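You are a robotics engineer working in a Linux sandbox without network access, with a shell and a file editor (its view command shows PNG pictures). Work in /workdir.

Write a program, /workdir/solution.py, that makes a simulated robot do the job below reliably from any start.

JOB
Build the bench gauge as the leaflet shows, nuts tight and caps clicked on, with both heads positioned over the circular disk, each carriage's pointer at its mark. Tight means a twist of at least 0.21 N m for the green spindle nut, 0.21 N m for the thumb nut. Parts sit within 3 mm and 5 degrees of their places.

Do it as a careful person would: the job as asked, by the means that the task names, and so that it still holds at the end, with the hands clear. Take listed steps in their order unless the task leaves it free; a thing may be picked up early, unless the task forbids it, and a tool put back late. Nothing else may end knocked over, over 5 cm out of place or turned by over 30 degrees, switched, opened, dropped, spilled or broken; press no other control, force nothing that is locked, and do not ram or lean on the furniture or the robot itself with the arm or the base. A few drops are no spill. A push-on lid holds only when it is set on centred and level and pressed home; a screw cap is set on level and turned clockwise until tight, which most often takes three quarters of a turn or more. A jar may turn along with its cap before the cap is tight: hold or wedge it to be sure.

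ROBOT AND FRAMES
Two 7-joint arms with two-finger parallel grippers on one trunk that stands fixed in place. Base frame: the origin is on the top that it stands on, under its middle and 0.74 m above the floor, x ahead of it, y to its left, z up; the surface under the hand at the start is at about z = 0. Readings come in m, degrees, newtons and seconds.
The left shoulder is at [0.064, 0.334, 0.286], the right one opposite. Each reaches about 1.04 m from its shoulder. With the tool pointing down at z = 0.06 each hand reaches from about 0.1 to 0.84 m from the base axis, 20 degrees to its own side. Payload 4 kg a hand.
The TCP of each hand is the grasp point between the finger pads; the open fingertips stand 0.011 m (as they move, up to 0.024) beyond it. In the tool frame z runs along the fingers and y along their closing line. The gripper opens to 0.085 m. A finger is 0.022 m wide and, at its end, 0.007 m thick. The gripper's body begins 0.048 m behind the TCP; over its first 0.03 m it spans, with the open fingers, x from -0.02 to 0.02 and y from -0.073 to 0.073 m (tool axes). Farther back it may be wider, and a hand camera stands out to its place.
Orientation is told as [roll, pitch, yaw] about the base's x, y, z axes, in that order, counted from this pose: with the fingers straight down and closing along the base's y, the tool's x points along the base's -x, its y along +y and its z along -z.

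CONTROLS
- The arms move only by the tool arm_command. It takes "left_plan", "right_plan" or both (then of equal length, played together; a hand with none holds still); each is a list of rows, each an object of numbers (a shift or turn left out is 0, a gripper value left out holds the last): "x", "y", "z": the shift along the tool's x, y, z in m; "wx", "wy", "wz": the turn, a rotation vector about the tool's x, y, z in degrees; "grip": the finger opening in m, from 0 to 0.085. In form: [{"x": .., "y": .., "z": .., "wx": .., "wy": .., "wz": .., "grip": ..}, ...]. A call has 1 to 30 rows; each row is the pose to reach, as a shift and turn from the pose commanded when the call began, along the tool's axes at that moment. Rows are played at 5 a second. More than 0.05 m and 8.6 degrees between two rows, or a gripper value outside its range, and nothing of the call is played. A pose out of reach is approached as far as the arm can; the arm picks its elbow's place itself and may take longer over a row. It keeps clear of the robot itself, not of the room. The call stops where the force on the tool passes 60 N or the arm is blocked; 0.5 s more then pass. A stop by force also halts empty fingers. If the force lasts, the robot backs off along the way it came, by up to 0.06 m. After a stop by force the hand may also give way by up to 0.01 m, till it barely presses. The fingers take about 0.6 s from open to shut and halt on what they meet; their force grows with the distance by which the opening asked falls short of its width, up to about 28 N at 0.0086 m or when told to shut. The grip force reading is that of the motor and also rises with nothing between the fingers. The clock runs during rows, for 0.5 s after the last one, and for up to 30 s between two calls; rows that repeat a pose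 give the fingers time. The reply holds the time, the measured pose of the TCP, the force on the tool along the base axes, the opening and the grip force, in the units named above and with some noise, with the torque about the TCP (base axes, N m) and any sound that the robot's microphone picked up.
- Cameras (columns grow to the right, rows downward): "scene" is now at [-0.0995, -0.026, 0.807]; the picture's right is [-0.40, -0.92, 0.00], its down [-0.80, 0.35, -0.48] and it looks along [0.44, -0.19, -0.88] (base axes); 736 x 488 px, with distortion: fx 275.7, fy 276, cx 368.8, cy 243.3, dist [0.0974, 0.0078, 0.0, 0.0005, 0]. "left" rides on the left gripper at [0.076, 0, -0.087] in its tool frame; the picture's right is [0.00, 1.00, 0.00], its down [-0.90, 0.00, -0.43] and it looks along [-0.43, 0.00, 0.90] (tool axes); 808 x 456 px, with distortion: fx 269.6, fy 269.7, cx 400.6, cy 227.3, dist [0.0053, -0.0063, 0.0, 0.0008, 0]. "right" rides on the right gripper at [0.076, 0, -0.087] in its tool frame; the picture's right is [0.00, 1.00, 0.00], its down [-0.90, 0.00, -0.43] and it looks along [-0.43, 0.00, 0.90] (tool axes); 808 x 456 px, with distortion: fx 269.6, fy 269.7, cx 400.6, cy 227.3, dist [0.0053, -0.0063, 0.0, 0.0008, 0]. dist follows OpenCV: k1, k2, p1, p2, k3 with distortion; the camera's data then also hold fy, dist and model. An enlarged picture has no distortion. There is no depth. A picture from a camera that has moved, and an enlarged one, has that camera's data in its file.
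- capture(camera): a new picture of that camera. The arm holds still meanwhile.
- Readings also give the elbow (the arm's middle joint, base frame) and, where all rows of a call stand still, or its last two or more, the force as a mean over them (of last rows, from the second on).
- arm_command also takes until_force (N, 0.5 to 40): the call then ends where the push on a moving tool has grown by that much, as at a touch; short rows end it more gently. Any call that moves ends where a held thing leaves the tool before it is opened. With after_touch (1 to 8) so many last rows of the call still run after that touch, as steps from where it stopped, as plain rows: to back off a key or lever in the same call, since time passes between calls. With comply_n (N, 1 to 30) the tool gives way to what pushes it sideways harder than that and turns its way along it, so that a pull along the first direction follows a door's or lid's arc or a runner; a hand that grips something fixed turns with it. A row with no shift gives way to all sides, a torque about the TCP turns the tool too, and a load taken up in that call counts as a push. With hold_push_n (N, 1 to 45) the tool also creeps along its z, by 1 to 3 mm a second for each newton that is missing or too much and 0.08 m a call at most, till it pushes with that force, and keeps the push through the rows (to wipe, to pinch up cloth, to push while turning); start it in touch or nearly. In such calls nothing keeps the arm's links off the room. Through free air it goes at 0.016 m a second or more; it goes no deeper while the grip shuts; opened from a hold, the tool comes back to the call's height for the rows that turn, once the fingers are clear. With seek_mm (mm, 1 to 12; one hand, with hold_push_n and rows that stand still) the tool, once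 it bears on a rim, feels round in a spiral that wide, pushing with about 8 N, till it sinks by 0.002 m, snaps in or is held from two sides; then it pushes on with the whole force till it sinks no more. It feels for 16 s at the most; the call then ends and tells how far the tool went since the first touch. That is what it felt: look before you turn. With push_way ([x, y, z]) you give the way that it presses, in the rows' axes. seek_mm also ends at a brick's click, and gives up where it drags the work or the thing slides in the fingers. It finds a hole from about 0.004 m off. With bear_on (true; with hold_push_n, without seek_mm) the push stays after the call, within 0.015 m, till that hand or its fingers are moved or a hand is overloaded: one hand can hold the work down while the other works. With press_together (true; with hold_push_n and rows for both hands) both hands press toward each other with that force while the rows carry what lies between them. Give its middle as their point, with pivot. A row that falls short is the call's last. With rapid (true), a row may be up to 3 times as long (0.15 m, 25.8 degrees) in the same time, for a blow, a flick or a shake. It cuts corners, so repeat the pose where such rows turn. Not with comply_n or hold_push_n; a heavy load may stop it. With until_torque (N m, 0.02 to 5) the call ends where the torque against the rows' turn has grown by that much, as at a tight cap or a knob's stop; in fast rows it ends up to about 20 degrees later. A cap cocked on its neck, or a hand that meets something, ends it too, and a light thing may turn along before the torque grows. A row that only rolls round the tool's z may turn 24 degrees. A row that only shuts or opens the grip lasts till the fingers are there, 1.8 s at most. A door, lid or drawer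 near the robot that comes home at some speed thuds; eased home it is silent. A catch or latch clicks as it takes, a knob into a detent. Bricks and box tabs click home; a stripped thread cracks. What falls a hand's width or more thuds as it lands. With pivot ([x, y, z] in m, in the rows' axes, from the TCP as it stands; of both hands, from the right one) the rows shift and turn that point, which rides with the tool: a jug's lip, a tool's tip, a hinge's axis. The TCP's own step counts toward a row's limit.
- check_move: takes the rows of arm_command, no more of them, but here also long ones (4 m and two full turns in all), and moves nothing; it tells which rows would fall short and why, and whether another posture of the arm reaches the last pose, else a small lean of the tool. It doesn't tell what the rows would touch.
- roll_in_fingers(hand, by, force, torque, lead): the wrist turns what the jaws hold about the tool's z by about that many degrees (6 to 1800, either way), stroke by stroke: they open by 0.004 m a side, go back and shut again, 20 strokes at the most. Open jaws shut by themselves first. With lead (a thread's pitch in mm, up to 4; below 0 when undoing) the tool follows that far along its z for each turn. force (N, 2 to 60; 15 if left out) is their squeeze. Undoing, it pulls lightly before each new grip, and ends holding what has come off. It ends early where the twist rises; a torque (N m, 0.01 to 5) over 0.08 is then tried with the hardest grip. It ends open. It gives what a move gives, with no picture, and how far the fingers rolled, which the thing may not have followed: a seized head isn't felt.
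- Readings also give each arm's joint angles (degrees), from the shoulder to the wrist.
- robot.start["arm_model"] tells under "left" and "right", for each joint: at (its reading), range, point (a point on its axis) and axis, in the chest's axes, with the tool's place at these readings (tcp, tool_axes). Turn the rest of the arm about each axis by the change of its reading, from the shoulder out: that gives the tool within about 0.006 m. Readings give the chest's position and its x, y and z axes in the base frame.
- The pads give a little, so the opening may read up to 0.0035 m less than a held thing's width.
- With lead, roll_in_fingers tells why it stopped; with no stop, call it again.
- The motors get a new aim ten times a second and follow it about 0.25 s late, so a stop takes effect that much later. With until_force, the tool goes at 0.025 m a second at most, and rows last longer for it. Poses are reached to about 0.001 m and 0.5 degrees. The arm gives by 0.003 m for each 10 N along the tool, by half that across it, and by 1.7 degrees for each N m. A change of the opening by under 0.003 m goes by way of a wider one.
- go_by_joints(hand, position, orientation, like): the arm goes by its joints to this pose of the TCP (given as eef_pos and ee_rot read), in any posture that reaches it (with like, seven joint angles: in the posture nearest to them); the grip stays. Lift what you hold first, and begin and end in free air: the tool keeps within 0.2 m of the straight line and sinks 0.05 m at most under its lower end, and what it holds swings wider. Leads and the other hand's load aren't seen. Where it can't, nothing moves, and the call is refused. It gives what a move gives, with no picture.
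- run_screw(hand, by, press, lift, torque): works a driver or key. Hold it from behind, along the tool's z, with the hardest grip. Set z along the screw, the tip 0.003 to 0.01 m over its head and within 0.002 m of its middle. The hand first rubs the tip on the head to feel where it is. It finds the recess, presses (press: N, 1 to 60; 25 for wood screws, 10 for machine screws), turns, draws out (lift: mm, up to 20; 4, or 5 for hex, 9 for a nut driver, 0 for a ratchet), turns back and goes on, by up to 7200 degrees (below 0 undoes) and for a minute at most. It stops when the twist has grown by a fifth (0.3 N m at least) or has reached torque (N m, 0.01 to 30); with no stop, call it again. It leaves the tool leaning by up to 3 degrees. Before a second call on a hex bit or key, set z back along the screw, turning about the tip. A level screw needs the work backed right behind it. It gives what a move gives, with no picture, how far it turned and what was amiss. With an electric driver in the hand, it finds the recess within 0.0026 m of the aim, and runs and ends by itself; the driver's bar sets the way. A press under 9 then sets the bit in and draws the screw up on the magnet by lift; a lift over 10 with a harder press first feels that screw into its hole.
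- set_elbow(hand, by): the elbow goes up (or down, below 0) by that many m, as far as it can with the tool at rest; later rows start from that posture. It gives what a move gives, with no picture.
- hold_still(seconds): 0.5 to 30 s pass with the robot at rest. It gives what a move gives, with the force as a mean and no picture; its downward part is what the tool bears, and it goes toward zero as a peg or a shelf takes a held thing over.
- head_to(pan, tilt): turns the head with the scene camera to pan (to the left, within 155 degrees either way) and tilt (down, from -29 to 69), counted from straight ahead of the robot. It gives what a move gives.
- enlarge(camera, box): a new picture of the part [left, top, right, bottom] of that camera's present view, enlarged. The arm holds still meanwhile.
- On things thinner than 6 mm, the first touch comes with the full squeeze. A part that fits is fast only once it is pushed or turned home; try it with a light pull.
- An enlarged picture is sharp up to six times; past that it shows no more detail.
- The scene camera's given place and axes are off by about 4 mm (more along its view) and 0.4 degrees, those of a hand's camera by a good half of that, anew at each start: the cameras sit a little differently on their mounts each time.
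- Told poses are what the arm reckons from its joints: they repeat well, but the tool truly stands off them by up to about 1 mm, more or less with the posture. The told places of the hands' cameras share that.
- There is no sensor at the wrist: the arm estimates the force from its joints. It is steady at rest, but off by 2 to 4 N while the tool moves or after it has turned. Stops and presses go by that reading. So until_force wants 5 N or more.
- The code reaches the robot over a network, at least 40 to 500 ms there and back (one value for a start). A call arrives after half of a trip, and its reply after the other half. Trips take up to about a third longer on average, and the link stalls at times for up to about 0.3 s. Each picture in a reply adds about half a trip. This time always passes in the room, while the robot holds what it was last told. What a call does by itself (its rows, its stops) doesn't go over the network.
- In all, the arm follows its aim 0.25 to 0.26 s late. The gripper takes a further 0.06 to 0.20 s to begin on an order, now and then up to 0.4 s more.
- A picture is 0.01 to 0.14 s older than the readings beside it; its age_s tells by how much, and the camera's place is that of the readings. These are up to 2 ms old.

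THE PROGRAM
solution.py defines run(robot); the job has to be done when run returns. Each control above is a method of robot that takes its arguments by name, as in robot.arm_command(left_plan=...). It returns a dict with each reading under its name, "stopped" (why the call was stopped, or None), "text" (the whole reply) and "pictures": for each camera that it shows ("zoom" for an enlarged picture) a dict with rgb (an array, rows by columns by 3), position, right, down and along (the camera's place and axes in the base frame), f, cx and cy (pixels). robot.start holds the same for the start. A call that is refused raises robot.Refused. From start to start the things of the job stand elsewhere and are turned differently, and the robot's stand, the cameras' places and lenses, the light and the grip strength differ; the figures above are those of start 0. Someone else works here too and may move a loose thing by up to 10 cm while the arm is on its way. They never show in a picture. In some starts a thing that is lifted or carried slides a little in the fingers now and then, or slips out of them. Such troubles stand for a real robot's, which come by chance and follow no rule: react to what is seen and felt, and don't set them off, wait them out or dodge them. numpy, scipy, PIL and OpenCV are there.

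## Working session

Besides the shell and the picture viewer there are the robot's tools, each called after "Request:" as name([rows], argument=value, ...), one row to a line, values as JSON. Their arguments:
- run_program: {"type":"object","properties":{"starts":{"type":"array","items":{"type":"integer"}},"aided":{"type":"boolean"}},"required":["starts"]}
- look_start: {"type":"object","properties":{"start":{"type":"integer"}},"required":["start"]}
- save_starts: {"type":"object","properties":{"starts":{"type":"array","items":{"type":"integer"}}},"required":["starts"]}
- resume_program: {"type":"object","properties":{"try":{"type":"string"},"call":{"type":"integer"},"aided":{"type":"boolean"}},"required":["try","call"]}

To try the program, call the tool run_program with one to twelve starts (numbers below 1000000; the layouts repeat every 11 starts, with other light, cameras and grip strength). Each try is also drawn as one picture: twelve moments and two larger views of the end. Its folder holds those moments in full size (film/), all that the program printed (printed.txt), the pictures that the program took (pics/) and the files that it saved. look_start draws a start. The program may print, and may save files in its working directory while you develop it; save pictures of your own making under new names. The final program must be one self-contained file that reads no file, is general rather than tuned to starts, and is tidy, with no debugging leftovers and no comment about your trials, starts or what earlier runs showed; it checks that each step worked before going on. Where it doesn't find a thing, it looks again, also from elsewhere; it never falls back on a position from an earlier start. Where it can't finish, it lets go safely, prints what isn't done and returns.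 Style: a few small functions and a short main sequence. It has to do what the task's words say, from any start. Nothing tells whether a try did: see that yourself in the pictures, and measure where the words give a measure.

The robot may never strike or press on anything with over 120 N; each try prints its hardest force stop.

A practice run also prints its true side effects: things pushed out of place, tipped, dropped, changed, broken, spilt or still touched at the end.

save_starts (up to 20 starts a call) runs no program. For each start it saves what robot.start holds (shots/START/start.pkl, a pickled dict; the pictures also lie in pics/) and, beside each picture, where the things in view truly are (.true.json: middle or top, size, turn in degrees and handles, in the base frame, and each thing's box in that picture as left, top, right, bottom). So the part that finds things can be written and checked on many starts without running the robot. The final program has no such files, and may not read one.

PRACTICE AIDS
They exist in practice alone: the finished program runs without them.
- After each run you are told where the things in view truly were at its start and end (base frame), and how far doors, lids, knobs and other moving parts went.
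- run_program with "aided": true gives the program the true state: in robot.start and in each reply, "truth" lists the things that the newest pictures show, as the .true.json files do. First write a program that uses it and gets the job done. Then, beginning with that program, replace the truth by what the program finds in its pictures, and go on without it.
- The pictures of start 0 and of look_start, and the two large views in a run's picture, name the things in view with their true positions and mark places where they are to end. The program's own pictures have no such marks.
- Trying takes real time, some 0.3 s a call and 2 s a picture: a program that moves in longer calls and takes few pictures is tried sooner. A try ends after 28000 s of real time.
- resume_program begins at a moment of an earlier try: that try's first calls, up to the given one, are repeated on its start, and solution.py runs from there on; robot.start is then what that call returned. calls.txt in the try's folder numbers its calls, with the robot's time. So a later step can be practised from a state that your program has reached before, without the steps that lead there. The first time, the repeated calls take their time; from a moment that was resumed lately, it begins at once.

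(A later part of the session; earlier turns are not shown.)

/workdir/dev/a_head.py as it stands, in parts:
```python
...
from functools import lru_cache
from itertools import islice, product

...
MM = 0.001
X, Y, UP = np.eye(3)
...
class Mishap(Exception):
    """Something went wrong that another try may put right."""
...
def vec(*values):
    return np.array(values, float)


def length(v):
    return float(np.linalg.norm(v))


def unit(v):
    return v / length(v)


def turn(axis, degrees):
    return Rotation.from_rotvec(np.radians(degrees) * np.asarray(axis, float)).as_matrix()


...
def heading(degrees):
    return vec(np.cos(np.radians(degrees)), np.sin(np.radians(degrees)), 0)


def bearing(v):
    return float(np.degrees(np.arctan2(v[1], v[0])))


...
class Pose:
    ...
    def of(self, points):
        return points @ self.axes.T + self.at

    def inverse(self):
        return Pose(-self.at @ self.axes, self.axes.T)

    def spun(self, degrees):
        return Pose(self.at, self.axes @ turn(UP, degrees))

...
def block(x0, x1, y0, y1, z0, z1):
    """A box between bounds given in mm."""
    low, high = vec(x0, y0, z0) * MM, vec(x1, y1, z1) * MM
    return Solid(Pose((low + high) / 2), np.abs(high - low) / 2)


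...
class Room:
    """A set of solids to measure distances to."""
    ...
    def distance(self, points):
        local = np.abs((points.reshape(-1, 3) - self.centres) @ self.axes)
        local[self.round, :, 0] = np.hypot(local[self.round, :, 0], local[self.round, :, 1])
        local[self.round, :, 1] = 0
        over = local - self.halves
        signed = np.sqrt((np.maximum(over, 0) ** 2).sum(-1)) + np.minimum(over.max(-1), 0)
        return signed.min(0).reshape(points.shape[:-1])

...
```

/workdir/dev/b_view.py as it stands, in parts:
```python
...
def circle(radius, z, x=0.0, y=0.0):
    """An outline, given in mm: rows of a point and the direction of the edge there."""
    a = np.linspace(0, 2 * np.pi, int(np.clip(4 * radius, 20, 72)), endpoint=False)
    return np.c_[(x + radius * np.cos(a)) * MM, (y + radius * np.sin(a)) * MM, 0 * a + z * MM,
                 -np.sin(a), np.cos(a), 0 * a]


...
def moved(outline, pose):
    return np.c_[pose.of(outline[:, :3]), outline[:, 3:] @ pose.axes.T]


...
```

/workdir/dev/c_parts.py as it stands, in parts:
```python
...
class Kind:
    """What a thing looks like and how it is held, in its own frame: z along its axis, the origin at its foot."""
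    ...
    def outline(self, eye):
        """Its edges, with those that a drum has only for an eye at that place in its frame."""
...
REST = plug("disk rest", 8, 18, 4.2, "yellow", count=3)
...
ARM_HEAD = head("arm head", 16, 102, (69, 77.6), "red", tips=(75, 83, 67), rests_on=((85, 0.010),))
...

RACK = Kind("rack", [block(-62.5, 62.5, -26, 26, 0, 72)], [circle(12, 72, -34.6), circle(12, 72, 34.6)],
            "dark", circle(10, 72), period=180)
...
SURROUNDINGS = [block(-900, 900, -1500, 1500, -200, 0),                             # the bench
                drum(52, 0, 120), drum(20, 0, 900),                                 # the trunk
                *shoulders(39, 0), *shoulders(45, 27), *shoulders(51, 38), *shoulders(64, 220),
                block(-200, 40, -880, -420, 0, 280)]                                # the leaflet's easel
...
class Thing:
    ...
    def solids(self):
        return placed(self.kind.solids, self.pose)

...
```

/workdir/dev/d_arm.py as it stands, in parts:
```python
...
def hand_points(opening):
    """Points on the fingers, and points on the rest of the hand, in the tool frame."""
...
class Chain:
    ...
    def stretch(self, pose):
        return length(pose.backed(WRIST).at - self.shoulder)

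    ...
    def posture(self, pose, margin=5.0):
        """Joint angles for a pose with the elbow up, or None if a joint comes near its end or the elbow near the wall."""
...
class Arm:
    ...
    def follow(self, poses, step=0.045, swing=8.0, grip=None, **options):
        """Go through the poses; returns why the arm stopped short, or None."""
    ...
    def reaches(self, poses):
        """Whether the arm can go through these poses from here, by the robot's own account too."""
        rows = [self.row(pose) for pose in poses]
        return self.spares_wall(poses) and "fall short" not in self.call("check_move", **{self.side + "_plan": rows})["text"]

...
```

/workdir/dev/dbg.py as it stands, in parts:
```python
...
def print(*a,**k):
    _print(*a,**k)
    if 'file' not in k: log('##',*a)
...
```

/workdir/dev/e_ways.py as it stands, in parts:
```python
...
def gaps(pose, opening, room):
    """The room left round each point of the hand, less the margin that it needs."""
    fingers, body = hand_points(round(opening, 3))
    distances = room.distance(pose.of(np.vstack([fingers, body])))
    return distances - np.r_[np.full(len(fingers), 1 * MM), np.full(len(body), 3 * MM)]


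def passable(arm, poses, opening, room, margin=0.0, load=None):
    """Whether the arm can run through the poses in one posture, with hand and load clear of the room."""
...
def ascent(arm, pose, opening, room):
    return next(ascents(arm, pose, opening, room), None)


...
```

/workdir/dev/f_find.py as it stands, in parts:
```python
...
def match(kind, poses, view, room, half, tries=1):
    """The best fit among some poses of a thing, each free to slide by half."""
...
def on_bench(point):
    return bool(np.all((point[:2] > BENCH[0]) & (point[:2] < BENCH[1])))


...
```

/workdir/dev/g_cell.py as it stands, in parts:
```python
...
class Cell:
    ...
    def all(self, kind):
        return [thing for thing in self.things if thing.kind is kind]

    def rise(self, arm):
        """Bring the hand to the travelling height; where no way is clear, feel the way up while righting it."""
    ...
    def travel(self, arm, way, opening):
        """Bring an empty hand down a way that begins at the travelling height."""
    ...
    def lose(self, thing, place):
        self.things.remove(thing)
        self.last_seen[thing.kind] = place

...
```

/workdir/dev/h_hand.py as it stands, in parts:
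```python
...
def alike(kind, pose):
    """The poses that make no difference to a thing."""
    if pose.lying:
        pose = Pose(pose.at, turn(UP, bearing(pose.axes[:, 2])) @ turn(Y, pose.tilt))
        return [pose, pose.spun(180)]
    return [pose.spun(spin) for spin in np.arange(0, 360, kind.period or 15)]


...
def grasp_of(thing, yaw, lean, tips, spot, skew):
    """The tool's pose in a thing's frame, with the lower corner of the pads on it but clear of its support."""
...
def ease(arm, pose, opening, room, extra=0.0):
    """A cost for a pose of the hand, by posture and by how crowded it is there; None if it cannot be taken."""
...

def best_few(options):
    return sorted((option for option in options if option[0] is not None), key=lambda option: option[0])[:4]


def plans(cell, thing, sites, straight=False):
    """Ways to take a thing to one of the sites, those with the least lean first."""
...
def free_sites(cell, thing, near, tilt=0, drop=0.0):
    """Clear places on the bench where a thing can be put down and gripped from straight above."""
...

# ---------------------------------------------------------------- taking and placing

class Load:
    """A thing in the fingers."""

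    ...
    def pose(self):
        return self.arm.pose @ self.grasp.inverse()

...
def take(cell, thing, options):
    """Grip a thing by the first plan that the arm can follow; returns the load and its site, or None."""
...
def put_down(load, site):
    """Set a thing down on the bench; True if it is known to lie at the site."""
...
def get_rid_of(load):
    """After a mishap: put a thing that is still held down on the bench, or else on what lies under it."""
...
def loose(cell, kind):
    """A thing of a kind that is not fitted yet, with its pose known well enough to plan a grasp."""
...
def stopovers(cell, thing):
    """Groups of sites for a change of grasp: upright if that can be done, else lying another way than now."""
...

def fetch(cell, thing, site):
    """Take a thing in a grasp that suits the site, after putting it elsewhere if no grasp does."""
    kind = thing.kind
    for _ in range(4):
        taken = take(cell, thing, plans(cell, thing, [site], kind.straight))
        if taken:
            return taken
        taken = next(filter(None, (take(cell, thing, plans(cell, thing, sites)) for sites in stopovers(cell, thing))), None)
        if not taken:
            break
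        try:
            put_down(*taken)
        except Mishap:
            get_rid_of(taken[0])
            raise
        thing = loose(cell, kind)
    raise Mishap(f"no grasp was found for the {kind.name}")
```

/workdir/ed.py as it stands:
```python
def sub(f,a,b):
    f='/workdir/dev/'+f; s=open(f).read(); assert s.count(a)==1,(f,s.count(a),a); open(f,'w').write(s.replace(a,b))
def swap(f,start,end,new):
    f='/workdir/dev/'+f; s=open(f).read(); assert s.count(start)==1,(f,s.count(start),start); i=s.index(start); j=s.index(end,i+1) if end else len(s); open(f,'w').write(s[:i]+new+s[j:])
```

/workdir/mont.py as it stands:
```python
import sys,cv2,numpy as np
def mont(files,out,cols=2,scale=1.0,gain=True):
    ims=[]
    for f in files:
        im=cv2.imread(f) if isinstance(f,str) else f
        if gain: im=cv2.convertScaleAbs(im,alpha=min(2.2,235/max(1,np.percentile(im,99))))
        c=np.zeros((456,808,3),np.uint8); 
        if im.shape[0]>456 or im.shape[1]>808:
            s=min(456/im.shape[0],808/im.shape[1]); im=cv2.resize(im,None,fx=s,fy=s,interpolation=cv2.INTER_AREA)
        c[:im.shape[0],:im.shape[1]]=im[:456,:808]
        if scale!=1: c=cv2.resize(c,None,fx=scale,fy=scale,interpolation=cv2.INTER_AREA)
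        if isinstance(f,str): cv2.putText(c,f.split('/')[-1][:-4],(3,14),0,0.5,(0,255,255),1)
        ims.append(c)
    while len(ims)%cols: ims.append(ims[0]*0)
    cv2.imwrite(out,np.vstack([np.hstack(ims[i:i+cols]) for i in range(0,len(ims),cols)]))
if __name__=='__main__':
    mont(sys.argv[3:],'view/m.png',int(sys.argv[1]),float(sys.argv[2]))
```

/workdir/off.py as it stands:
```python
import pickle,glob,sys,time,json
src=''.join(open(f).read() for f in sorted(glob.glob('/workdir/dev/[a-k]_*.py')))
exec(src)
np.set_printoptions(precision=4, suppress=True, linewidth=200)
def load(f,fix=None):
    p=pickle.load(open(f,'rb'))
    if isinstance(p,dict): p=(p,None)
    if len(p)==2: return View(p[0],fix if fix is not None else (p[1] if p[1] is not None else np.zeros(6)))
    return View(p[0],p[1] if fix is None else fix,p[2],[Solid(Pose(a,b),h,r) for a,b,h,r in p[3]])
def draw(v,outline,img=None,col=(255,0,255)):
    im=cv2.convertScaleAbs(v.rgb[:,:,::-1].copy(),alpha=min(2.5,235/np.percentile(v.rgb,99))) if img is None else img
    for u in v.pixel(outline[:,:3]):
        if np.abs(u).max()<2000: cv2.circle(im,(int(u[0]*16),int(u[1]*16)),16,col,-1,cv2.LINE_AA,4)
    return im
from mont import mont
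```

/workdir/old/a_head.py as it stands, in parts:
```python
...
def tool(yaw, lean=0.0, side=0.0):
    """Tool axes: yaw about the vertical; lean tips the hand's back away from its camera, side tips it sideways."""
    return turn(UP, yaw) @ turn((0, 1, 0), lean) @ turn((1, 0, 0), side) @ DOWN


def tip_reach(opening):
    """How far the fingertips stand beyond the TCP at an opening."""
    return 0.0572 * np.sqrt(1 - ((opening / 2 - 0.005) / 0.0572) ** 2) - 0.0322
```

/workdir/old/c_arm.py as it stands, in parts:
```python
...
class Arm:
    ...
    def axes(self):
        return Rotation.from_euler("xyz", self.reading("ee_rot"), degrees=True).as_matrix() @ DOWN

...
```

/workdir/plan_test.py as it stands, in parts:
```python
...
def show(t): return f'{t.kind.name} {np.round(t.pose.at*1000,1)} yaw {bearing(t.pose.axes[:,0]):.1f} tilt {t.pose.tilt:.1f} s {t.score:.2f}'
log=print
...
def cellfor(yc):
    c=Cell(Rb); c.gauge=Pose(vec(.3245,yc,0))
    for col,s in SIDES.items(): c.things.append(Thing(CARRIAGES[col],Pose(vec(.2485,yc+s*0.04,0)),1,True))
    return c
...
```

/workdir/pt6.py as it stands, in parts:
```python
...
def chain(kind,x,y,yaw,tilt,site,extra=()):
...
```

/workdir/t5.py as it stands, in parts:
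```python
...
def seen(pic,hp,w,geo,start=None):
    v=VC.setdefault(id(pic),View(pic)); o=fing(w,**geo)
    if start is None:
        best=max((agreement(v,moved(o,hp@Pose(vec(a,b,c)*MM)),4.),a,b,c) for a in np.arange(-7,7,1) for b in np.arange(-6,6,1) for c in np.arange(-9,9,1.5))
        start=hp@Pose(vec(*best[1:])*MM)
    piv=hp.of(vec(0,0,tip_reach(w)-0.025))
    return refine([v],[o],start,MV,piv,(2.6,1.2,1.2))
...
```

View /workdir/view/a35.png

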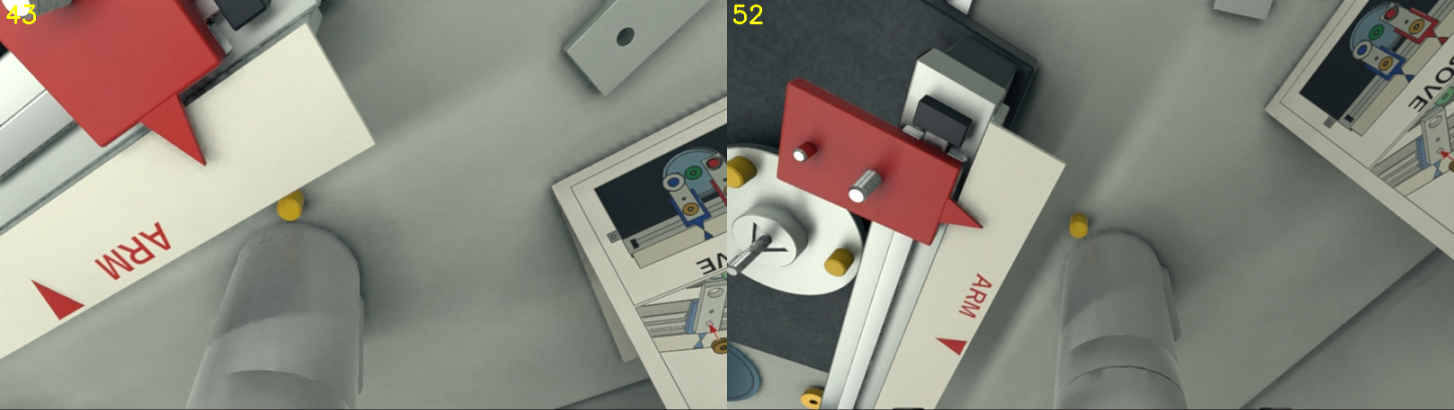

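View /workdir/view/a44.png

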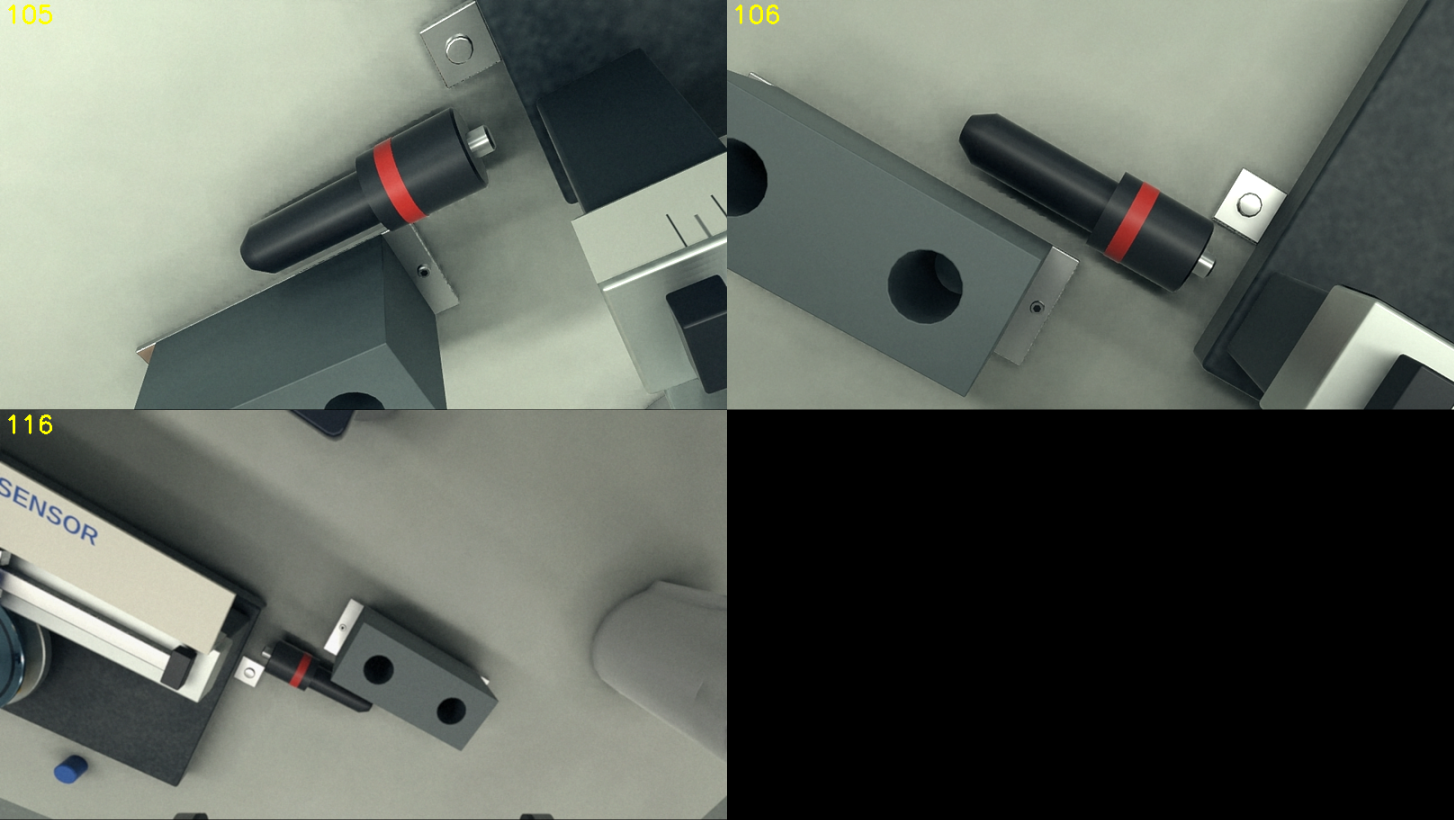

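```bash
cd /workdir && cat > pt8.py <<'E'
exec(open('plan_test.py').read().split("if __name__")[0])
c=cellfor(-0.17); t=Thing(ARM_HEAD,Pose(vec(0.233,0.1445,0.0115),turn(UP,-89.5)@turn(Y,86.5))); c.things.append(t)
c.things.append(Thing(RACK,Pose(vec(0.1825,0.1556,0)).spun(89)))
room=c.room(); kind=t.kind
for size in (45,55,65,75,90,110):
  for arm in c.arms.values():
    res=[]
    for lean,tips,roll in product({size,-size},kind.tips+(60,),(0,-15,15,-25,25)):
      for st in alike(kind,t.pose):
        g=st.spun(roll)@grasp_of(t,0,lean,tips,0,Pose(np.zeros(3)))
        if g.axes[2,2]>-0.5: continue
        gp=gaps(g,kind.width+0.007,room).min()
        res.append((round(gp*1000,1),round(arm.chain.stretch(g),3),arm.chain.posture(g) is not None,lean,tips,roll))
    print(size,arm.side,sorted(res,key=lambda r:(-r[2],-r[0]))[:3], sorted([r for r in res if r[-1]==0],key=lambda r:(-r[2],-r[0]))[:1])
t0=time.time()
for i in range(1000): gaps(g,0.03,room)
print(time.time()-t0, len(room.solids))
E
python pt8.py
cat > t19.py <<'E'
exec(open('off.py').read())
ims=[]
R=Pose(vec(0.1825,0.1556,0)).spun(89)
K=Kind('r',RACK.solids+[block(-77,77,-26,26,0,3)],[], 'dark', circle(10,72))
for n in (105,106,116):
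    v=load(f'runs/029_start44/v{n}.pkl')
    th=match(RACK,[R],v,Room(SURROUNDINGS),0.008); print(th.pose.at,bearing(th.pose.axes[:,0]),th.score)
    ims.append(draw(v,moved(K.outline(th.pose.inverse().of(v.origin)),th.pose)))
cv2.imwrite('view/m.png',np.vstack(ims[:2]))
E
python t19.py
```

```text
45 right [(np.float64(-20.3), 0.326, True, -45, 75, -25), (np.float64(-20.3), 0.326, True, 45, 75, -25), (np.float64(-21.1), 0.322, True, -45, 83, -25)] [(np.float64(-18.8), 0.26, False, -45, 60, 0)]
45 left [(np.float64(-18.2), 0.531, True, -45, 60, -15), (np.float64(-18.2), 0.531, True, 45, 60, -15), (np.float64(-18.3), 0.487, True, -45, 60, 25)] [(np.float64(-18.8), 0.508, True, -45, 60, 0)]
55 right [(np.float64(-17.4), 0.37, True, 55, 60, -25), (np.float64(-19.9), 0.37, True, -55, 60, -25), (np.float64(-21.2), 0.327, True, 55, 75, -15)] [(np.float64(-22.4), 0.281, True, -55, 75, 0)]
55 left [(np.float64(-17.4), 0.518, True, 55, 60, -25), (np.float64(-19.3), 0.446, True, 55, 60, 15), (np.float64(-19.9), 0.518, True, -55, 60, -25)] [(np.float64(-21.1), 0.465, True, 55, 60, 0)]
65 right [(np.float64(-11.2), 0.411, True, 65, 60, -25), (np.float64(-11.9), 0.407, True, 65, 67, -25), (np.float64(-14.5), 0.407, True, -65, 67, -25)] [(np.float64(-20.2), 0.323, True, -65, 75, 0)]
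65 left [(np.float64(-11.2), 0.484, True, 65, 60, -25), (np.float64(-11.9), 0.489, True, 65, 67, -25), (np.float64(-14.5), 0.489, True, -65, 67, -25)] [(np.float64(-16.9), 0.434, True, 65, 75, 0)]
75 right [(np.float64(-5.9), 0.456, True, 75, 60, -25), (np.float64(-6.6), 0.451, True, 75, 67, -25), (np.float64(-7.3), 0.445, True, 75, 75, -25)] [(np.float64(-18.3), 0.378, True, 75, 67, 0)]
75 left [(np.float64(-5.9), 0.448, True, 75, 60, -25), (np.float64(-6.6), 0.453, True, 75, 67, -25), (np.float64(-7.3), 0.459, True, 75, 75, -25)] [(np.float64(-18.3), 0.38, True, 75, 67, 0)]
90 right [(np.float64(-1.1), 0.498, True, -90, 60, -15), (np.float64(-1.5), 0.513, True, 90, 75, -25), (np.float64(-1.6), 0.461, True, -90, 60, 0)] [(np.float64(-1.6), 0.461, True, -90, 60, 0)]
90 left [(np.float64(-1.1), 0.355, True, -90, 60, -15), (np.float64(-1.5), 0.404, True, 90, 75, -25), (np.float64(-1.6), 0.303, True, -90, 60, 0)] [(np.float64(-1.6), 0.303, True, -90, 60, 0)]
110 right [(np.float64(2.2), 0.571, True, -110, 83, -15), (np.float64(1.4), 0.579, True, -110, 75, -15), (np.float64(-1.6), 0.594, True, -110, 83, -25)] [(np.float64(-1.9), 0.542, True, -110, 83, 0)]
110 left [(np.float64(2.2), 0.295, True, -110, 83, -15), (np.float64(1.4), 0.29, True, -110, 75, -15), (np.float64(-1.6), 0.338, True, -110, 83, -25)] [(np.float64(-1.9), 0.232, False, -110, 83, 0)]
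1.8724653720855713 33
[0.1816 0.1573 0.    ] 90.28913136580732 0.42266036467391266
[0.1839 0.1561 0.    ] 90.0862048173367 0.7448775876648971
[0.1856 0.1556 0.    ] 90.01998866060092 0.7476571965595283
```

View /workdir/view/m.png

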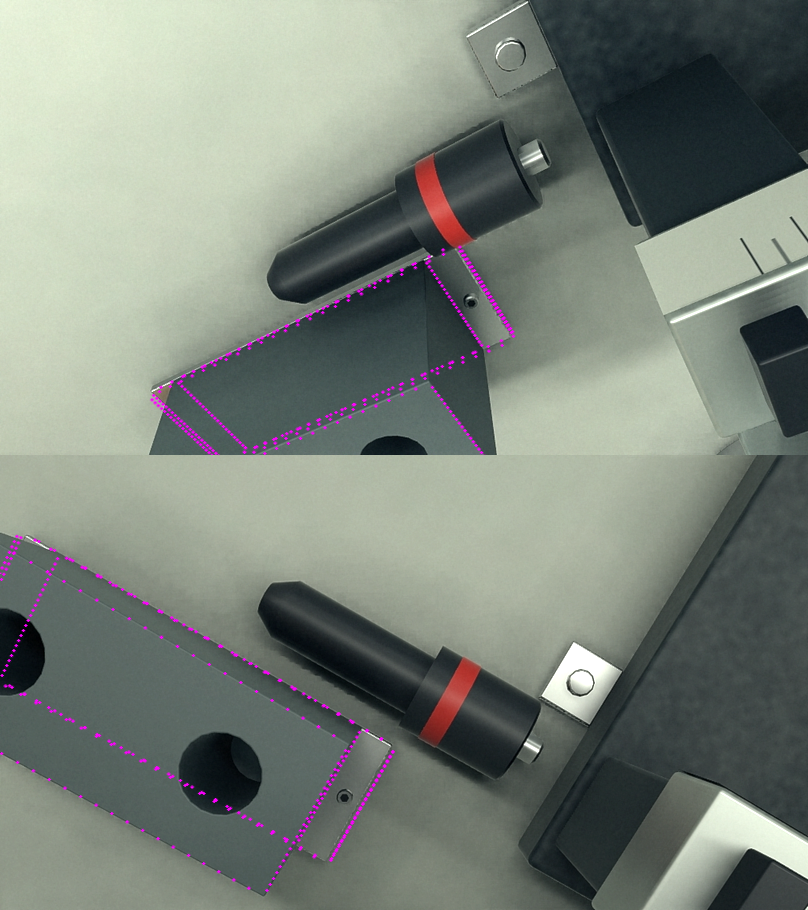

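```bash
cd /workdir && cat > p1.py <<'E'
exec(open('ed.py').read())
sub('a_head.py','from itertools import islice, product','from itertools import islice, product, takewhile')
sub('c_parts.py','''RACK = Kind("rack", [block(-62.5, 62.5, -26, 26, 0, 72)], [circle''','''RACK = Kind("rack", [block(-62.5, 62.5, -26, 26, 0, 72), block(-77, 77, -26, 26, 0, 3)], [circle''')
sub('h_hand.py','''

# ---------------------------------------------------------------- taking and placing
''','''

def headroom(point, walls):
    """A measure of the room for a hand over a point, taken over the ways that it may lean."""
    ways = np.array([tool(yaw, lean)[:, 2] for yaw, lean in product(range(0, 360, 30), (5, 15, 30, 45))])
    backs, needs = vec(0.01, 0.035, 0.07, 0.11, 0.16, 0.22), vec(0.025, 0.04, 0.06, 0.07, 0.055, 0.05)
    return np.clip((walls.distance(point - ways[:, None] * backs[:, None]) - needs).min(1), -0.05, 0.005).mean()


def outlets(cell, thing):
    """Free shifts of a thing over what it lies on that give it more headroom, the best first."""
    walls, skin = Room(cell.room([thing]).solids[1:]), thing.pose.of(thing.kind.skin)
    least, now, options = min(walls.distance(skin).min(), 4 * MM) - 1 * MM, headroom(thing.middle, walls), []
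    for angle in range(0, 360, 15) if least > -5 * MM else ():
        free = takewhile(lambda shift: walls.distance(skin + shift).min() > least and on_bench(thing.middle + 1.5 * shift),
                         np.outer(np.arange(0.01, 0.085, 0.01), heading(angle)))
        options += [(headroom(thing.middle + shift, walls) - now - 0.02 * length(shift), shift) for shift in list(free)[1::2]]
    return [shift for gain, shift in sorted(options, key=lambda option: -option[0]) if gain > 0]


def poses_behind(thing, ahead):
    """Poses of the shut fingers just behind a thing that is to be pushed ahead, each with a cost."""
    own, tip, points = Room(thing.solids), (tip_reach(0) - 5 * MM) * UP, hand_points(0)[0]
    centre = np.average([s.pose.at for s in thing.solids], 0, [s.half.prod() for s in thing.solids])
    for pitch, roll, spin in product((0, 20, -20, 40, -40, 55, -55), (0, 20, -20, 40, -40, 55, -55), (0, 90, 180, 270)):
        axes = turn(np.cross(UP, ahead), pitch) @ turn(ahead, roll) @ tool(bearing(ahead) + spin)
        pose = Pose(centre - axes @ tip, axes)
        pose = pose + (max(thing.lowest, 0) + 3 * MM - pose.of(points)[:, 2].min()) * UP
        backs = np.arange(0.1, 0, -0.002)
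        clear = np.cumprod(own.distance(pose.of(points) - backs[:, None, None] * ahead).min(1) > 5 * MM)
        yield 0.15 * abs(roll) + max(0.6 * pitch, -0.1 * pitch) + 8 * (spin % 180 == 0), pose + -backs[clear.sum() - 1] * ahead


def shoves(cell, thing):
    """Ways to push a thing toward the open: the arm, its poses from high up to the end, and the thing's shift."""
    room, emptied, starts = cell.room(), cell.room([thing]), {}
    for shift in outlets(cell, thing):
        angle, stroke = round(bearing(shift)), shift + 6 * MM * unit(shift)
        if angle not in starts:
            options = ((ease(arm, pose, 0, room, cost), arm, pose)
                       for (cost, pose), arm in product(poses_behind(thing, unit(shift)), cell.arms.values()))
            starts[angle] = best_few(options, 8)
        for _, arm, pose in starts[angle]:
            way = passable(arm, [pose, pose + stroke], 0, emptied) and ascent(arm, pose, 0, room)
            if way and ascent(arm, pose + shift, 0, emptied):
                yield arm, [*way[::-1], pose + stroke], shift
                break


# ---------------------------------------------------------------- taking and placing
''')
sub('h_hand.py','''def best_few(options):
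    return sorted((option for option in options if option[0] is not None), key=lambda option: option[0])[:4]''','''def best_few(options, count=4):
    return sorted((option for option in options if option[0] is not None), key=lambda option: option[0])[:count]''')
swap('h_hand.py','def fetch(cell, thing, site):',None,'''def shove(cell, thing):
    """Push a thing that no grasp reaches toward the open, if there is a way to; it has to be found anew."""
    for arm, way, shift in islice(shoves(cell, thing), 5):
        try:
            cell.travel(arm, way[:1] * 2, 0)
        except Mishap as mishap:
            print(mishap)
            continue
        if arm.reaches(way[1:]):
            log('shove', show(thing), arm.side, shift / MM, 'lean', round(180 - way[-1].tilt))
            cell.lose(thing, thing.middle + shift)
            if not arm.follow(way[1:-1], step=0.02, until_force=10):
                arm.follow(way[-1:], step=0.004, until_force=12)
                arm.follow([arm.aim + -6 * MM * unit(shift)])
            return cell.rise(arm)
    cell.lose(thing, thing.middle)
    raise Mishap(f"no grasp was found for the {thing.kind.name}")


def fetch(cell, thing, site):
    """Take a thing in a grasp that suits the site, after putting or pushing it elsewhere if no grasp does."""
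    kind = thing.kind
    for _ in range(4):
        taken = take(cell, thing, plans(cell, thing, [site], kind.straight))
        if taken:
            return taken
        taken = next(filter(None, (take(cell, thing, plans(cell, thing, sites)) for sites in stopovers(cell, thing))), None)
        try:
            put_down(*taken) if taken else shove(cell, thing)
        except Mishap:
            if taken:
                get_rid_of(taken[0])
            raise
        thing = loose(cell, kind)
    raise Mishap(f"the {kind.name} is not in a good grasp yet")
''')
E
python p1.py; cat > pt9.py <<'E'
exec(open('plan_test.py').read().split("if __name__")[0])
def chain(c,t):
    for k in range(4):
        t0=time.time(); s=next(shoves(c,t),None)
        if s is None: print('  no shove',round(time.time()-t0,1),len(outlets(c,t))); return False
        arm,way,shift=s; z=way[-1].axes[:,2]
        t.pose=t.pose+shift; t1=time.time()
        p=next(plans(c,t,free_sites(c,t,t.pose.at)),None)
        if p is None and t.pose.lying: p=next(plans(c,t,free_sites(c,t,t.pose.at,t.kind.rests_on[0][0],0.005)),None)
        print('  ',arm.side,np.round(shift*1000),'z',np.round(z,2),'fwd',round(-z@unit(shift),2),'wide' if abs(way[-1].axes[:,1]@unit(shift))>abs(way[-1].axes[:,0]@unit(shift)) else 'narrow',len(way),round(t1-t0,1),'->',np.round(t.pose.at*1000),'grasp' if p else None,flush=True)
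        if p: return True
    return False
if __name__=='__main__':
  c=cellfor(-0.17); t=Thing(ARM_HEAD,Pose(vec(0.233,0.1445,0.0115),turn(UP,-89.5)@turn(Y,86.5))); c.things.append(t)
  c.things.append(Thing(RACK,Pose(vec(0.1835,0.1556,0)).spun(90)))
  print('head'); chain(c,t)
  for x,y,yc in [(115,-363,-.27),(143,-286,-.27),(165,-329,-.27),(152,-293,-.22),(28,-387,-.27),(130,-334,-.22),(180,-300,-.27)]:
    c=cellfor(yc); t=Thing(REST,Pose(vec(x,y,0)*MM)); c.things.append(t)
    for k in c.things[:2]: k.pose=k.pose+np.sign(k.pose.at[1]-yc)*0.095*Y
    print(x,y,yc); chain(c,t)
E
python pt9.py
```

```text
head
  no shove 3.7 16
115 -363 -0.27
   right [14. 14.  0.] z [-0.11  0.8  -0.59] fwd -0.49 wide 4 5.6 -> [ 129. -349.    0.] None
  no shove 5.9 42
143 -286 -0.27
  no shove 2.6 25
165 -329 -0.27
  no shove 5.0 37
152 -293 -0.22
  no shove 2.6 23
28 -387 -0.27
  no shove 4.4 39
130 -334 -0.22
  no shove 7.0 49
180 -300 -0.27
  no shove 4.2 29
```

```bash
cd /workdir && cat > pt10.py <<'E'
__name__='x'
exec(open('pt9.py').read())
def dbg(c,t,alldirs=False):
    room=c.room(); O=outlets(c,t); seen={}
    for s in O: seen.setdefault(round(bearing(s))%360,[]).append(round(length(s)*1000))
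    print(seen)
    for a in (range(0,360,30) if alldirs else seen):
        res=[]
        for cost,pose in poses_behind(t,heading(a)):
            if pose.axes[2,2]>-0.3: continue
            g=gaps(pose,0,room).min()
            ok=''.join(arm.side[0] for arm in c.arms.values() if g>-0.012 and arm.chain.posture(pose) is not None)
            res.append((round(g*1000,1),ok,np.round(pose.axes[:,2],2).tolist()))
        print(a,seen.get(a),'any',max(res)[::2],'arm',max([r for r in res if r[1]],default=None))
c=cellfor(-0.17); t=Thing(ARM_HEAD,Pose(vec(0.233,0.1445,0.0115),turn(UP,-89.5)@turn(Y,86.5))); c.things.append(t)
c.things.append(Thing(RACK,Pose(vec(0.1835,0.1556,0)).spun(90)))
dbg(c,t)
for x,y,yc in [(115,-363,-.27),(143,-286,-.27)]:
    c=cellfor(yc); t=Thing(REST,Pose(vec(x,y,0)*MM)); c.things.append(t)
    for k in c.things[:2]: k.pose=k.pose+np.sign(k.pose.at[1]-yc)*0.095*Y
    print(x,y,yc); dbg(c,t,True)
E
python pt10.py 2>&1 | sed 's/np.float64//g'
```

```text
{30: [80, 60, 40, 20], 45: [80, 60, 40, 20], 60: [80, 60, 40, 20], 75: [80, 60, 40, 20]}
30 [80, 60, 40, 20] any ((-0.9), [0.5, 0.68, -0.54]) arm ((-0.9), 'l', [0.5, 0.68, -0.54])
45 [80, 60, 40, 20] any ((-3.9), [0.64, -0.27, -0.72]) arm ((-3.9), 'r', [0.64, -0.27, -0.72])
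60 [80, 60, 40, 20] any ((-4.0), [0.56, -0.32, -0.77]) arm ((-4.0), 'r', [0.56, -0.32, -0.77])
75 [80, 60, 40, 20] any ((-10.7), [-0.49, -0.49, -0.72]) arm ((-10.7), 'rl', [-0.49, -0.49, -0.72])
115 -363 -0.27
{270: [80, 60, 40, 20], 255: [80, 60, 40, 20], 285: [80, 60, 40, 20], 240: [80, 60, 40, 20], 300: [40, 60, 80, 20], 315: [40, 20, 60, 80], 75: [80, 60], 330: [40, 20, 60], 90: [80], 345: [20, 40], 0: [20, 40], 15: [20, 40], 225: [60, 40, 80], 60: [80, 60, 40], 30: [20, 40], 45: [40, 60, 20]}
0 [20, 40] any ((-13.4), [-0.37, 0.82, -0.44]) arm None
30 [20, 40] any ((0.2), [-0.24, 0.81, -0.54]) arm ((0.2), 'r', [-0.24, 0.81, -0.54])
60 [80, 60, 40] any ((0.7), [0.01, 0.69, -0.72]) arm ((0.7), 'r', [0.01, 0.69, -0.72])
90 [80] any ((2.0), [0.0, 0.82, -0.57]) arm ((2.0), 'r', [0.0, 0.82, -0.57])
120 None any ((2.0), [-0.01, 0.69, -0.72]) arm ((2.0), 'r', [-0.01, 0.69, -0.72])
150 None any ((2.0), [0.09, 0.69, -0.72]) arm ((2.0), 'r', [0.09, 0.69, -0.72])
180 None any ((-3.5), [0.0, 0.82, -0.57]) arm ((-4.0), 'r', [0.0, 0.82, -0.57])
210 None any ((-5.5), [0.11, 0.8, -0.59]) arm ((-5.5), 'r', [0.11, 0.8, -0.59])
240 [80, 60, 40, 20] any ((-9.5), [-0.09, -0.84, -0.54]) arm ((-9.5), 'rl', [-0.09, -0.84, -0.54])
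270 [80, 60, 40, 20] any ((-11.3), [-0.34, -0.6, -0.72]) arm ((-11.3), 'l', [-0.34, -0.6, -0.72])
300 [40, 60, 80, 20] any ((-14.6), [-0.24, -0.86, -0.44]) arm None
330 [40, 20, 60] any ((-18.3), [-0.58, -0.61, -0.54]) arm None
143 -286 -0.27
{120: [80, 60, 40, 20], 135: [80, 60, 40, 20], 105: [80, 60, 40, 20], 150: [80, 60, 40, 20], 90: [80, 60, 40, 20], 165: [80, 20], 75: [40, 20, 60]}
0 None any ((2.0), [0.49, -0.64, -0.59]) arm ((2.0), 'l', [0.49, -0.64, -0.59])
30 None any ((-1.3), [0.09, -0.69, -0.72]) arm ((-1.3), 'l', [0.09, -0.69, -0.72])
60 None any ((-4.4), [-0.09, -0.84, -0.54]) arm ((-4.4), 'rl', [-0.09, -0.84, -0.54])
90 [80, 60, 40, 20] any ((-6.0), [-0.0, -0.64, -0.77]) arm ((-6.0), 'l', [-0.0, -0.64, -0.77])
120 [80, 60, 40, 20] any ((-6.3), [0.09, -0.84, -0.54]) arm ((-6.3), 'l', [0.09, -0.84, -0.54])
150 [80, 60, 40, 20] any ((-3.9), [0.5, -0.68, -0.54]) arm ((-3.9), 'l', [0.5, -0.68, -0.54])
180 None any ((-3.4), [0.2, -0.82, -0.54]) arm ((-3.4), 'r', [0.2, -0.82, -0.54])
210 None any ((2.0), [0.75, -0.31, -0.59]) arm ((2.0), 'l', [0.75, -0.31, -0.59])
240 None any ((2.0), [0.71, -0.41, -0.57]) arm ((2.0), 'l', [0.71, -0.41, -0.57])
270 None any ((2.0), [0.64, -0.49, -0.59]) arm ((2.0), 'l', [0.64, -0.49, -0.59])
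300 None any ((2.0), [0.32, -0.56, -0.77]) arm ((2.0), 'l', [0.32, -0.56, -0.77])
330 None any ((2.0), [0.11, -0.8, -0.59]) arm ((2.0), 'rl', [0.11, -0.8, -0.59])
```

```bash
cd /workdir && cat dev/t_probe.py dev/t_body.py; ls runs | tr '\n' ' '; grep -h "fall short" runs/02[679]_*/log.txt | cut -c1-260 | sed 's/^[0-9]* //' | sed 's/[0-9.]\+/N/g' | sort | uniq -c | sort -rn | head
```

```text
import re
def run(robot):
    cell=Cell(robot); cell.gauge=Pose(vec(.3245,-.27,0)); L,R=cell.arms['left'],cell.arms['right']
    cell.park(R)
    base=vec(.06,-.33,0)
    def probe(A,tag,axes,a,b,grip,solids):
        pa,pb=Pose(a,axes),Pose(b,axes)
        t=A.call('check_move',**{A.side+'_plan':[dict(A.row(p),grip=grip) for p in (Pose(at_height(a,0.3),axes),pa,pb)]})['text']
        m=re.search(r'\(row (\d): (.*?); short by ([\d.]+) m',t)
        if not m: print(tag,'ok'); return
        stop=b+float(m[3])*unit(a-b); f,bd=hand_points(grip); rm=Room(solids)
        print(tag,m[1],m[2][:40],np.round(stop*1000),'model gap',round(rm.distance(Pose(stop,axes).of(np.vstack([f,bd]))).min()*1000))
    B=[drum(47,0,360,60,-330)]; T=[drum(50,0,120),drum(15,0,900)]
    L.jump(Pose(vec(.16,-.15,.33),tool(180)))
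    for g in (0.085,0.03):
        for yaw,lean in ((180,0),(225,0),(250,0),(250,-15),(250,-30)):
            probe(L,('L',g,yaw,lean),tool(yaw,lean),vec(.09,-.15,.03),vec(.06,-.33,.03),g,B)
    probe(L,'L trunk',tool(180),vec(.18,0,.03),vec(0,0,.03),0.03,T)
    probe(L,'L trunk',tool(180),vec(.0,-.18,.03),vec(0,0,.03),0.03,T)
    cell.park(L)
    R.jump(Pose(vec(.3,-.5,.33),tool(180)))
    for az,yaw,lean in ((-70,110,-30),(-70,110,-45),(-70,290,45),(-70,110,-55),(0,180,-45)):
        probe(R,('R',az,yaw,lean),tool(yaw,lean),base+0.25*heading(az)+0.03*UP,base+0.03*UP,0.03,B)
    R.jump(Pose(vec(.3,-.5,.33),tool(290)))
    for az,yaw,lean in ((-70,290,30),(-70,290,45),(-70,290,55)):
        probe(R,('R',az,yaw,lean),tool(yaw,lean),base+0.25*heading(az)+0.03*UP,base+0.03*UP,0.03,B)
    R.jump(Pose(vec(.25,-.15,.33),tool(240)))
    for az,yaw,lean in ((70,240,-45),(70,240,-55),(70,230,-35)):
        probe(R,('R',az,yaw,lean),tool(yaw,lean),base+0.2*heading(az-10)+0.03*UP,base+0.03*UP,0.03,B+T)


def run(robot):
    import re
    cell = Cell(robot); rng = np.random.default_rng(int(robot.start['pictures']['left']['f']*1000))
    out = []
    for side, other in (("right", "left"), ("left", "right")):
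        arm = cell.arms[side]
        cell.park(cell.arms[other]); arm.parked = False
        print(side, arm.chain.limits)
        n = 0
        while n < 22:
            axes = tool(rng.uniform(0, 360), rng.choice([0, 15, -15, 30, -30, 45, -45, 55, -55])) @ turn(X, rng.choice([0, 0, 20, -20]))
            which = rng.choice(3, p=[.5, .25, .25])
            centre = [arm.chain.shoulder, np.zeros(3), cell.arms[other].chain.shoulder][which]
            a = rng.uniform(-100, 100)
            outer = Pose(at_height(centre, 0.1) + 0.2 * heading(a), axes)
            high = overhead(arm, outer)
            if arm.chain.posture(outer) is None or arm.chain.posture(high) is None or arm.chain.posture(outer + -0.1 * heading(a)) is None: continue
            try: arm.jump(high)
            except Mishap: continue
            n += 1
            for z in (0.03, 0.03, 0.1, 0.1, 0.2, 0.28):
                b = a + rng.uniform(-25, 25)
                poses = [Pose(at_height(centre, z) + (0.21 - 0.006 * k) * heading(b), axes) for k in range(30)]
                text = arm.call("check_move", **{side + "_plan": [arm.row(p) for p in poses]})["text"]
                out.append((side, int(which), [(p.at, p.axes) for p in poses], text, arm.reading("joint angles")))
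        pickle.dump((out, robot.start['arm_model']), open('body.pkl', 'wb'))
        cell.park(arm)
002_start1 003_start0 004_start0 005_start0 006_start0 007_start0 007_start1 007_start3 007_start6 007_start9 008_start0 009_start0 010_start0 011_start0 012_start0 013_start0 014_start1 014_start2 015_start2 016_start2 017_start0 017_start1 018_start0 018_start1 018_start2 018_start3 019_start0 019_start1 019_start4 019_start5 020_start0 020_start1 021_start0 021_start1 022_start0 022_start1 022_start10 022_start2 022_start3 022_start4 022_start5 022_start6 022_start7 022_start8 022_start9 023_start0 023_start1 023_start2 023_start3 024_start0 024_start1 024_start3 024_start7 025_start0 025_start1 025_start3 025_start4 025_start7 026_start11 026_start12 026_start13 026_start14 026_start15 026_start16 026_start17 026_start18 026_start19 026_start20 026_start21 026_start22 027_start23 027_start24 027_start25 027_start26 027_start27 027_start28 027_start29 027_start30 027_start31 027_start32 027_start33 027_start34 028_start28 029_start27 029_start29 029_start35 029_start36 029_start37 029_start38 029_start39 029_start40 029_start41 029_start42 029_start44 029_start45      91 l check left hand would fall short: row N, N (row N: joint N at its end (N is at the shoulder); short by N m and N degrees; another posture of the arm reaches the last pose)
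     27 l check left hand would fall short: row N, N (row N: joint N, N at its end (N is at the shoulder); short by N m and N degrees; another posture of the arm reaches the last pose)
     18 l check left hand would fall short: row N, N, N, N (row N: joint N, N at its end (N is at the shoulder); short by N m and N degrees; another posture of the arm reaches the last pose)
     13 r check right hand would fall short: row N, N (row N: joint N, N at its end (N is at the shoulder); short by N m and N degrees; another posture of the arm reaches the last pose)
     12 l check left hand would fall short: row N, N, N, N, N (row N: joint N, N at its end (N is at the shoulder); short by N m and N degrees; another posture of the arm reaches the last pose)
      8 r check right hand would fall short: row N (row N: the arm would meet the robot's body; short by N m and N degrees; another posture of the arm reaches the last pose)
      2 l check left hand would fall short: row N (row N: the arm would meet the other arm; short by N m and N degrees; another posture of the arm reaches the last pose)
```

```bash
cd /workdir && cat > pt11.py <<'E'
import os; os.environ['OMP_NUM_THREADS']='1'; os.environ['OPENBLAS_NUM_THREADS']='1'
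exec(open('plan_test.py').read().split("if __name__")[0])
from multiprocessing import get_context
MODE=sys.argv[1]; MAXL=float(sys.argv[2]); YC=float(sys.argv[3])
def one(p):
    c=cellfor(YC); t=Thing(REST,Pose(vec(*p,0)*MM))
    for k in c.things[:2]: k.pose=k.pose+np.sign(k.pose.at[1]-YC)*0.095*Y
    room=c.room(); walls=Room(room.solids[1:])
    if walls.distance(t.pose.of(REST.skin)).min()<0.004: return None
    room=Room([s for s in room.solids if Room([s]).distance(t.middle)<0.25])
    op=0.022 if MODE=='g' else 0
    pts=hand_points(op)[0]
    def pose(x):
        if MODE=='g':
            yaw,lean,roll=x[0],np.clip(x[1],-MAXL,MAXL),np.clip(x[2],-20,20)
            axes=tool(yaw,lean)@turn(X,roll); pad=vec(-8*MM*np.sin(np.radians(lean)),0,tip_reach(.016)-5*MM)
            P=Pose(t.pose.at+0.013*UP-axes@pad,axes)
        else:
            axes=tool(x[0],np.clip(x[1],-MAXL,MAXL))@turn(UP,x[2]); q=pts@axes.T; low=q[q[:,2]<q[:,2].min()+1.5*MM].mean(0)
            P=Pose(t.pose.at+0.018*UP-low,axes)
        return P
    f=lambda x:-gaps(pose(x),op,room).min()
    cand=sorted([(f((y,l,r)),(y,l,r)) for y in range(0,360,15) for l in (30,45,MAXL,-30,-45,-MAXL) for r in ((0,) if MODE=='g' else (0,90))])
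    res=[]
    for _,x in cand[:14]:
        if all(a.chain.posture(pose(x)) is None for a in c.arms.values()): continue
        r=minimize(f,x,method='Nelder-Mead',options=dict(initial_simplex=np.array(x)+np.vstack([[0,0,0],np.diag([7,-5*np.sign(x[1]),10])]),maxfev=50))
        if any(a.chain.posture(pose(r.x)) is not None for a in c.arms.values()): res.append(-r.fun)
        if len(res)>=4 or (res and max(res)>0.002): break
    return max(res,default=-0.099)
xs=range(100,200,15); ys=range(-400,-250,15)
with get_context('fork').Pool(2) as P: R=P.map(one,[(x,y) for y in ys for x in xs],1)
print('    ',*[f'{x:4d}' for x in xs])
for i,y in enumerate(ys): print(y,*[f'{r*1000:4.0f}' if r is not None else '   .' for r in R[i*len(xs):(i+1)*len(xs)]])
E
time python pt11.py g 59 -0.27; time python pt11.py g 68 -0.27;  time python pt11.py t 59 -0.27; python pt11.py g 68 -0.22
```

```text
      100  115  130  145  160  175  190
-400    5    5    5    3    3  -11    .
-385    4    5    5    3   -7   -6    .
-370    .   -0    2    3  -14  -11    .
-355    .   -7   -1   -9   -5  -11    .
-340    .   -9  -10   -6   -5   -5    .
-325    .   -8   -9   -5   -3   -4    .
-310    .   -6   -2   -2    3   -1    .
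-295   -5    1    4    4    6    3    .
-280    4    5    6    6    6    4    .
-265    6    5    5    6    6    2    .
      100  115  130  145  160  175  190
-400    5    5    5    3    3  -11    .
-385    4    5    5    3   -7   -6    .
-370    .   -0    2    3  -10  -11    .
-355    .   -7   -1   -8   -5   -5    .
-340    .   -9  -10   -6   -3   -5    .
-325    .   -8   -6   -3   -0   -3    .
-310    .   -5   -1    0    4    1    .
-295   -3    1    5    7    7    3    .
-280    2    7    7    7    7    5    .
-265    5    5    5    7    7    2    .
      100  115  130  145  160  175  190
-400   10   16   16    2    4   -1    .
-385    2    6   14    2    1    0    .
-370    .    0    8    6    1   -3    .
-355    .   -4    1    4   -2   -5    .
-340    .   -9   -1   -1   -3   -6    .
-325    .   -9   -1   -1    1   -2    .
-310    .   -4    7    6    9    3    .
-295   -4    2   14   12   15    9    .
-280    4    8   17   17   16   14    .
-265   14   17   17   17   11   15    .
      100  115  130  145  160  175  190
-400    5    5    5    5    5    1    .
-385    5    5    5    5    5    1    .
-370    .    2    4    5    5   -5    .
-355    .   -7    1   -1    2   -5    .
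-340    .   -9  -10   -6   -3   -5    .
-325    .   -8   -7   -3   -0   -3    .
-310    .   -5   -1    0    4    1    .
-295   -5    1    5    7    7    3    .
-280    3    7    7    7    7    5    .
-265    5    5    5    7    7    2    .
real	0m9.470s
user	0m17.870s
sys	0m0.070s

real	0m9.216s
user	0m17.545s
sys	0m0.080s

real	0m13.017s
user	0m25.416s
sys	0m0.057s
```

```bash
cd /workdir && cat > pt12.py <<'E'
__name__='x'
exec(open('mc.py').read())
import collections
_li,_cd=lead_in,can_deliver
ST=collections.Counter()
def lead_in(p,k,r):
    v=_li(p,k,r); ST['lead',p.arm.side,bool(v)]+=1; return v
def can_deliver(p,s,k,r):
    v=_cd(p,s,k,r); ST['deliver',p.arm.side,bool(v)]+=1; return v
for x,y,yc in [(115,-363,-.27),(129,-355,-.27),(130,-370,-.27),(143,-286,-.27),(143,-286,-.22),(160,-310,-.27),(152,-293,-.22),(28,-387,-.27),(115,-295,-.27),(145,-370,-.27)]:
    c=cellfor(yc); t=Thing(REST,Pose(vec(x,y,0)*MM)); c.things.append(t)
    for k in c.things[:2]: k.pose=k.pose+np.sign(k.pose.at[1]-yc)*0.095*Y
    ST.clear(); t0=time.time(); p=next(plans(c,t,free_sites(c,t,t.pose.at)),None)
    print(x,y,yc,p and (p.arm.side,round(180-p.grasp.tilt)),dict(ST),round(time.time()-t0,1),flush=True)
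E
python pt12.py
```

```text
115 -363 -0.27 None {} 5.7
129 -355 -0.27 None {} 6.0
130 -370 -0.27 None {} 5.7
143 -286 -0.27 None {('lead', 'left', False): 16, ('lead', 'right', False): 16} 18.6
143 -286 -0.22 None {('lead', 'left', False): 16, ('lead', 'right', False): 16} 19.5
160 -310 -0.27 None {} 7.2
152 -293 -0.22 None {} 7.4
28 -387 -0.27 None {} 5.2
115 -295 -0.27 None {} 7.5
145 -370 -0.27 None {('lead', 'right', False): 2} 7.7
```

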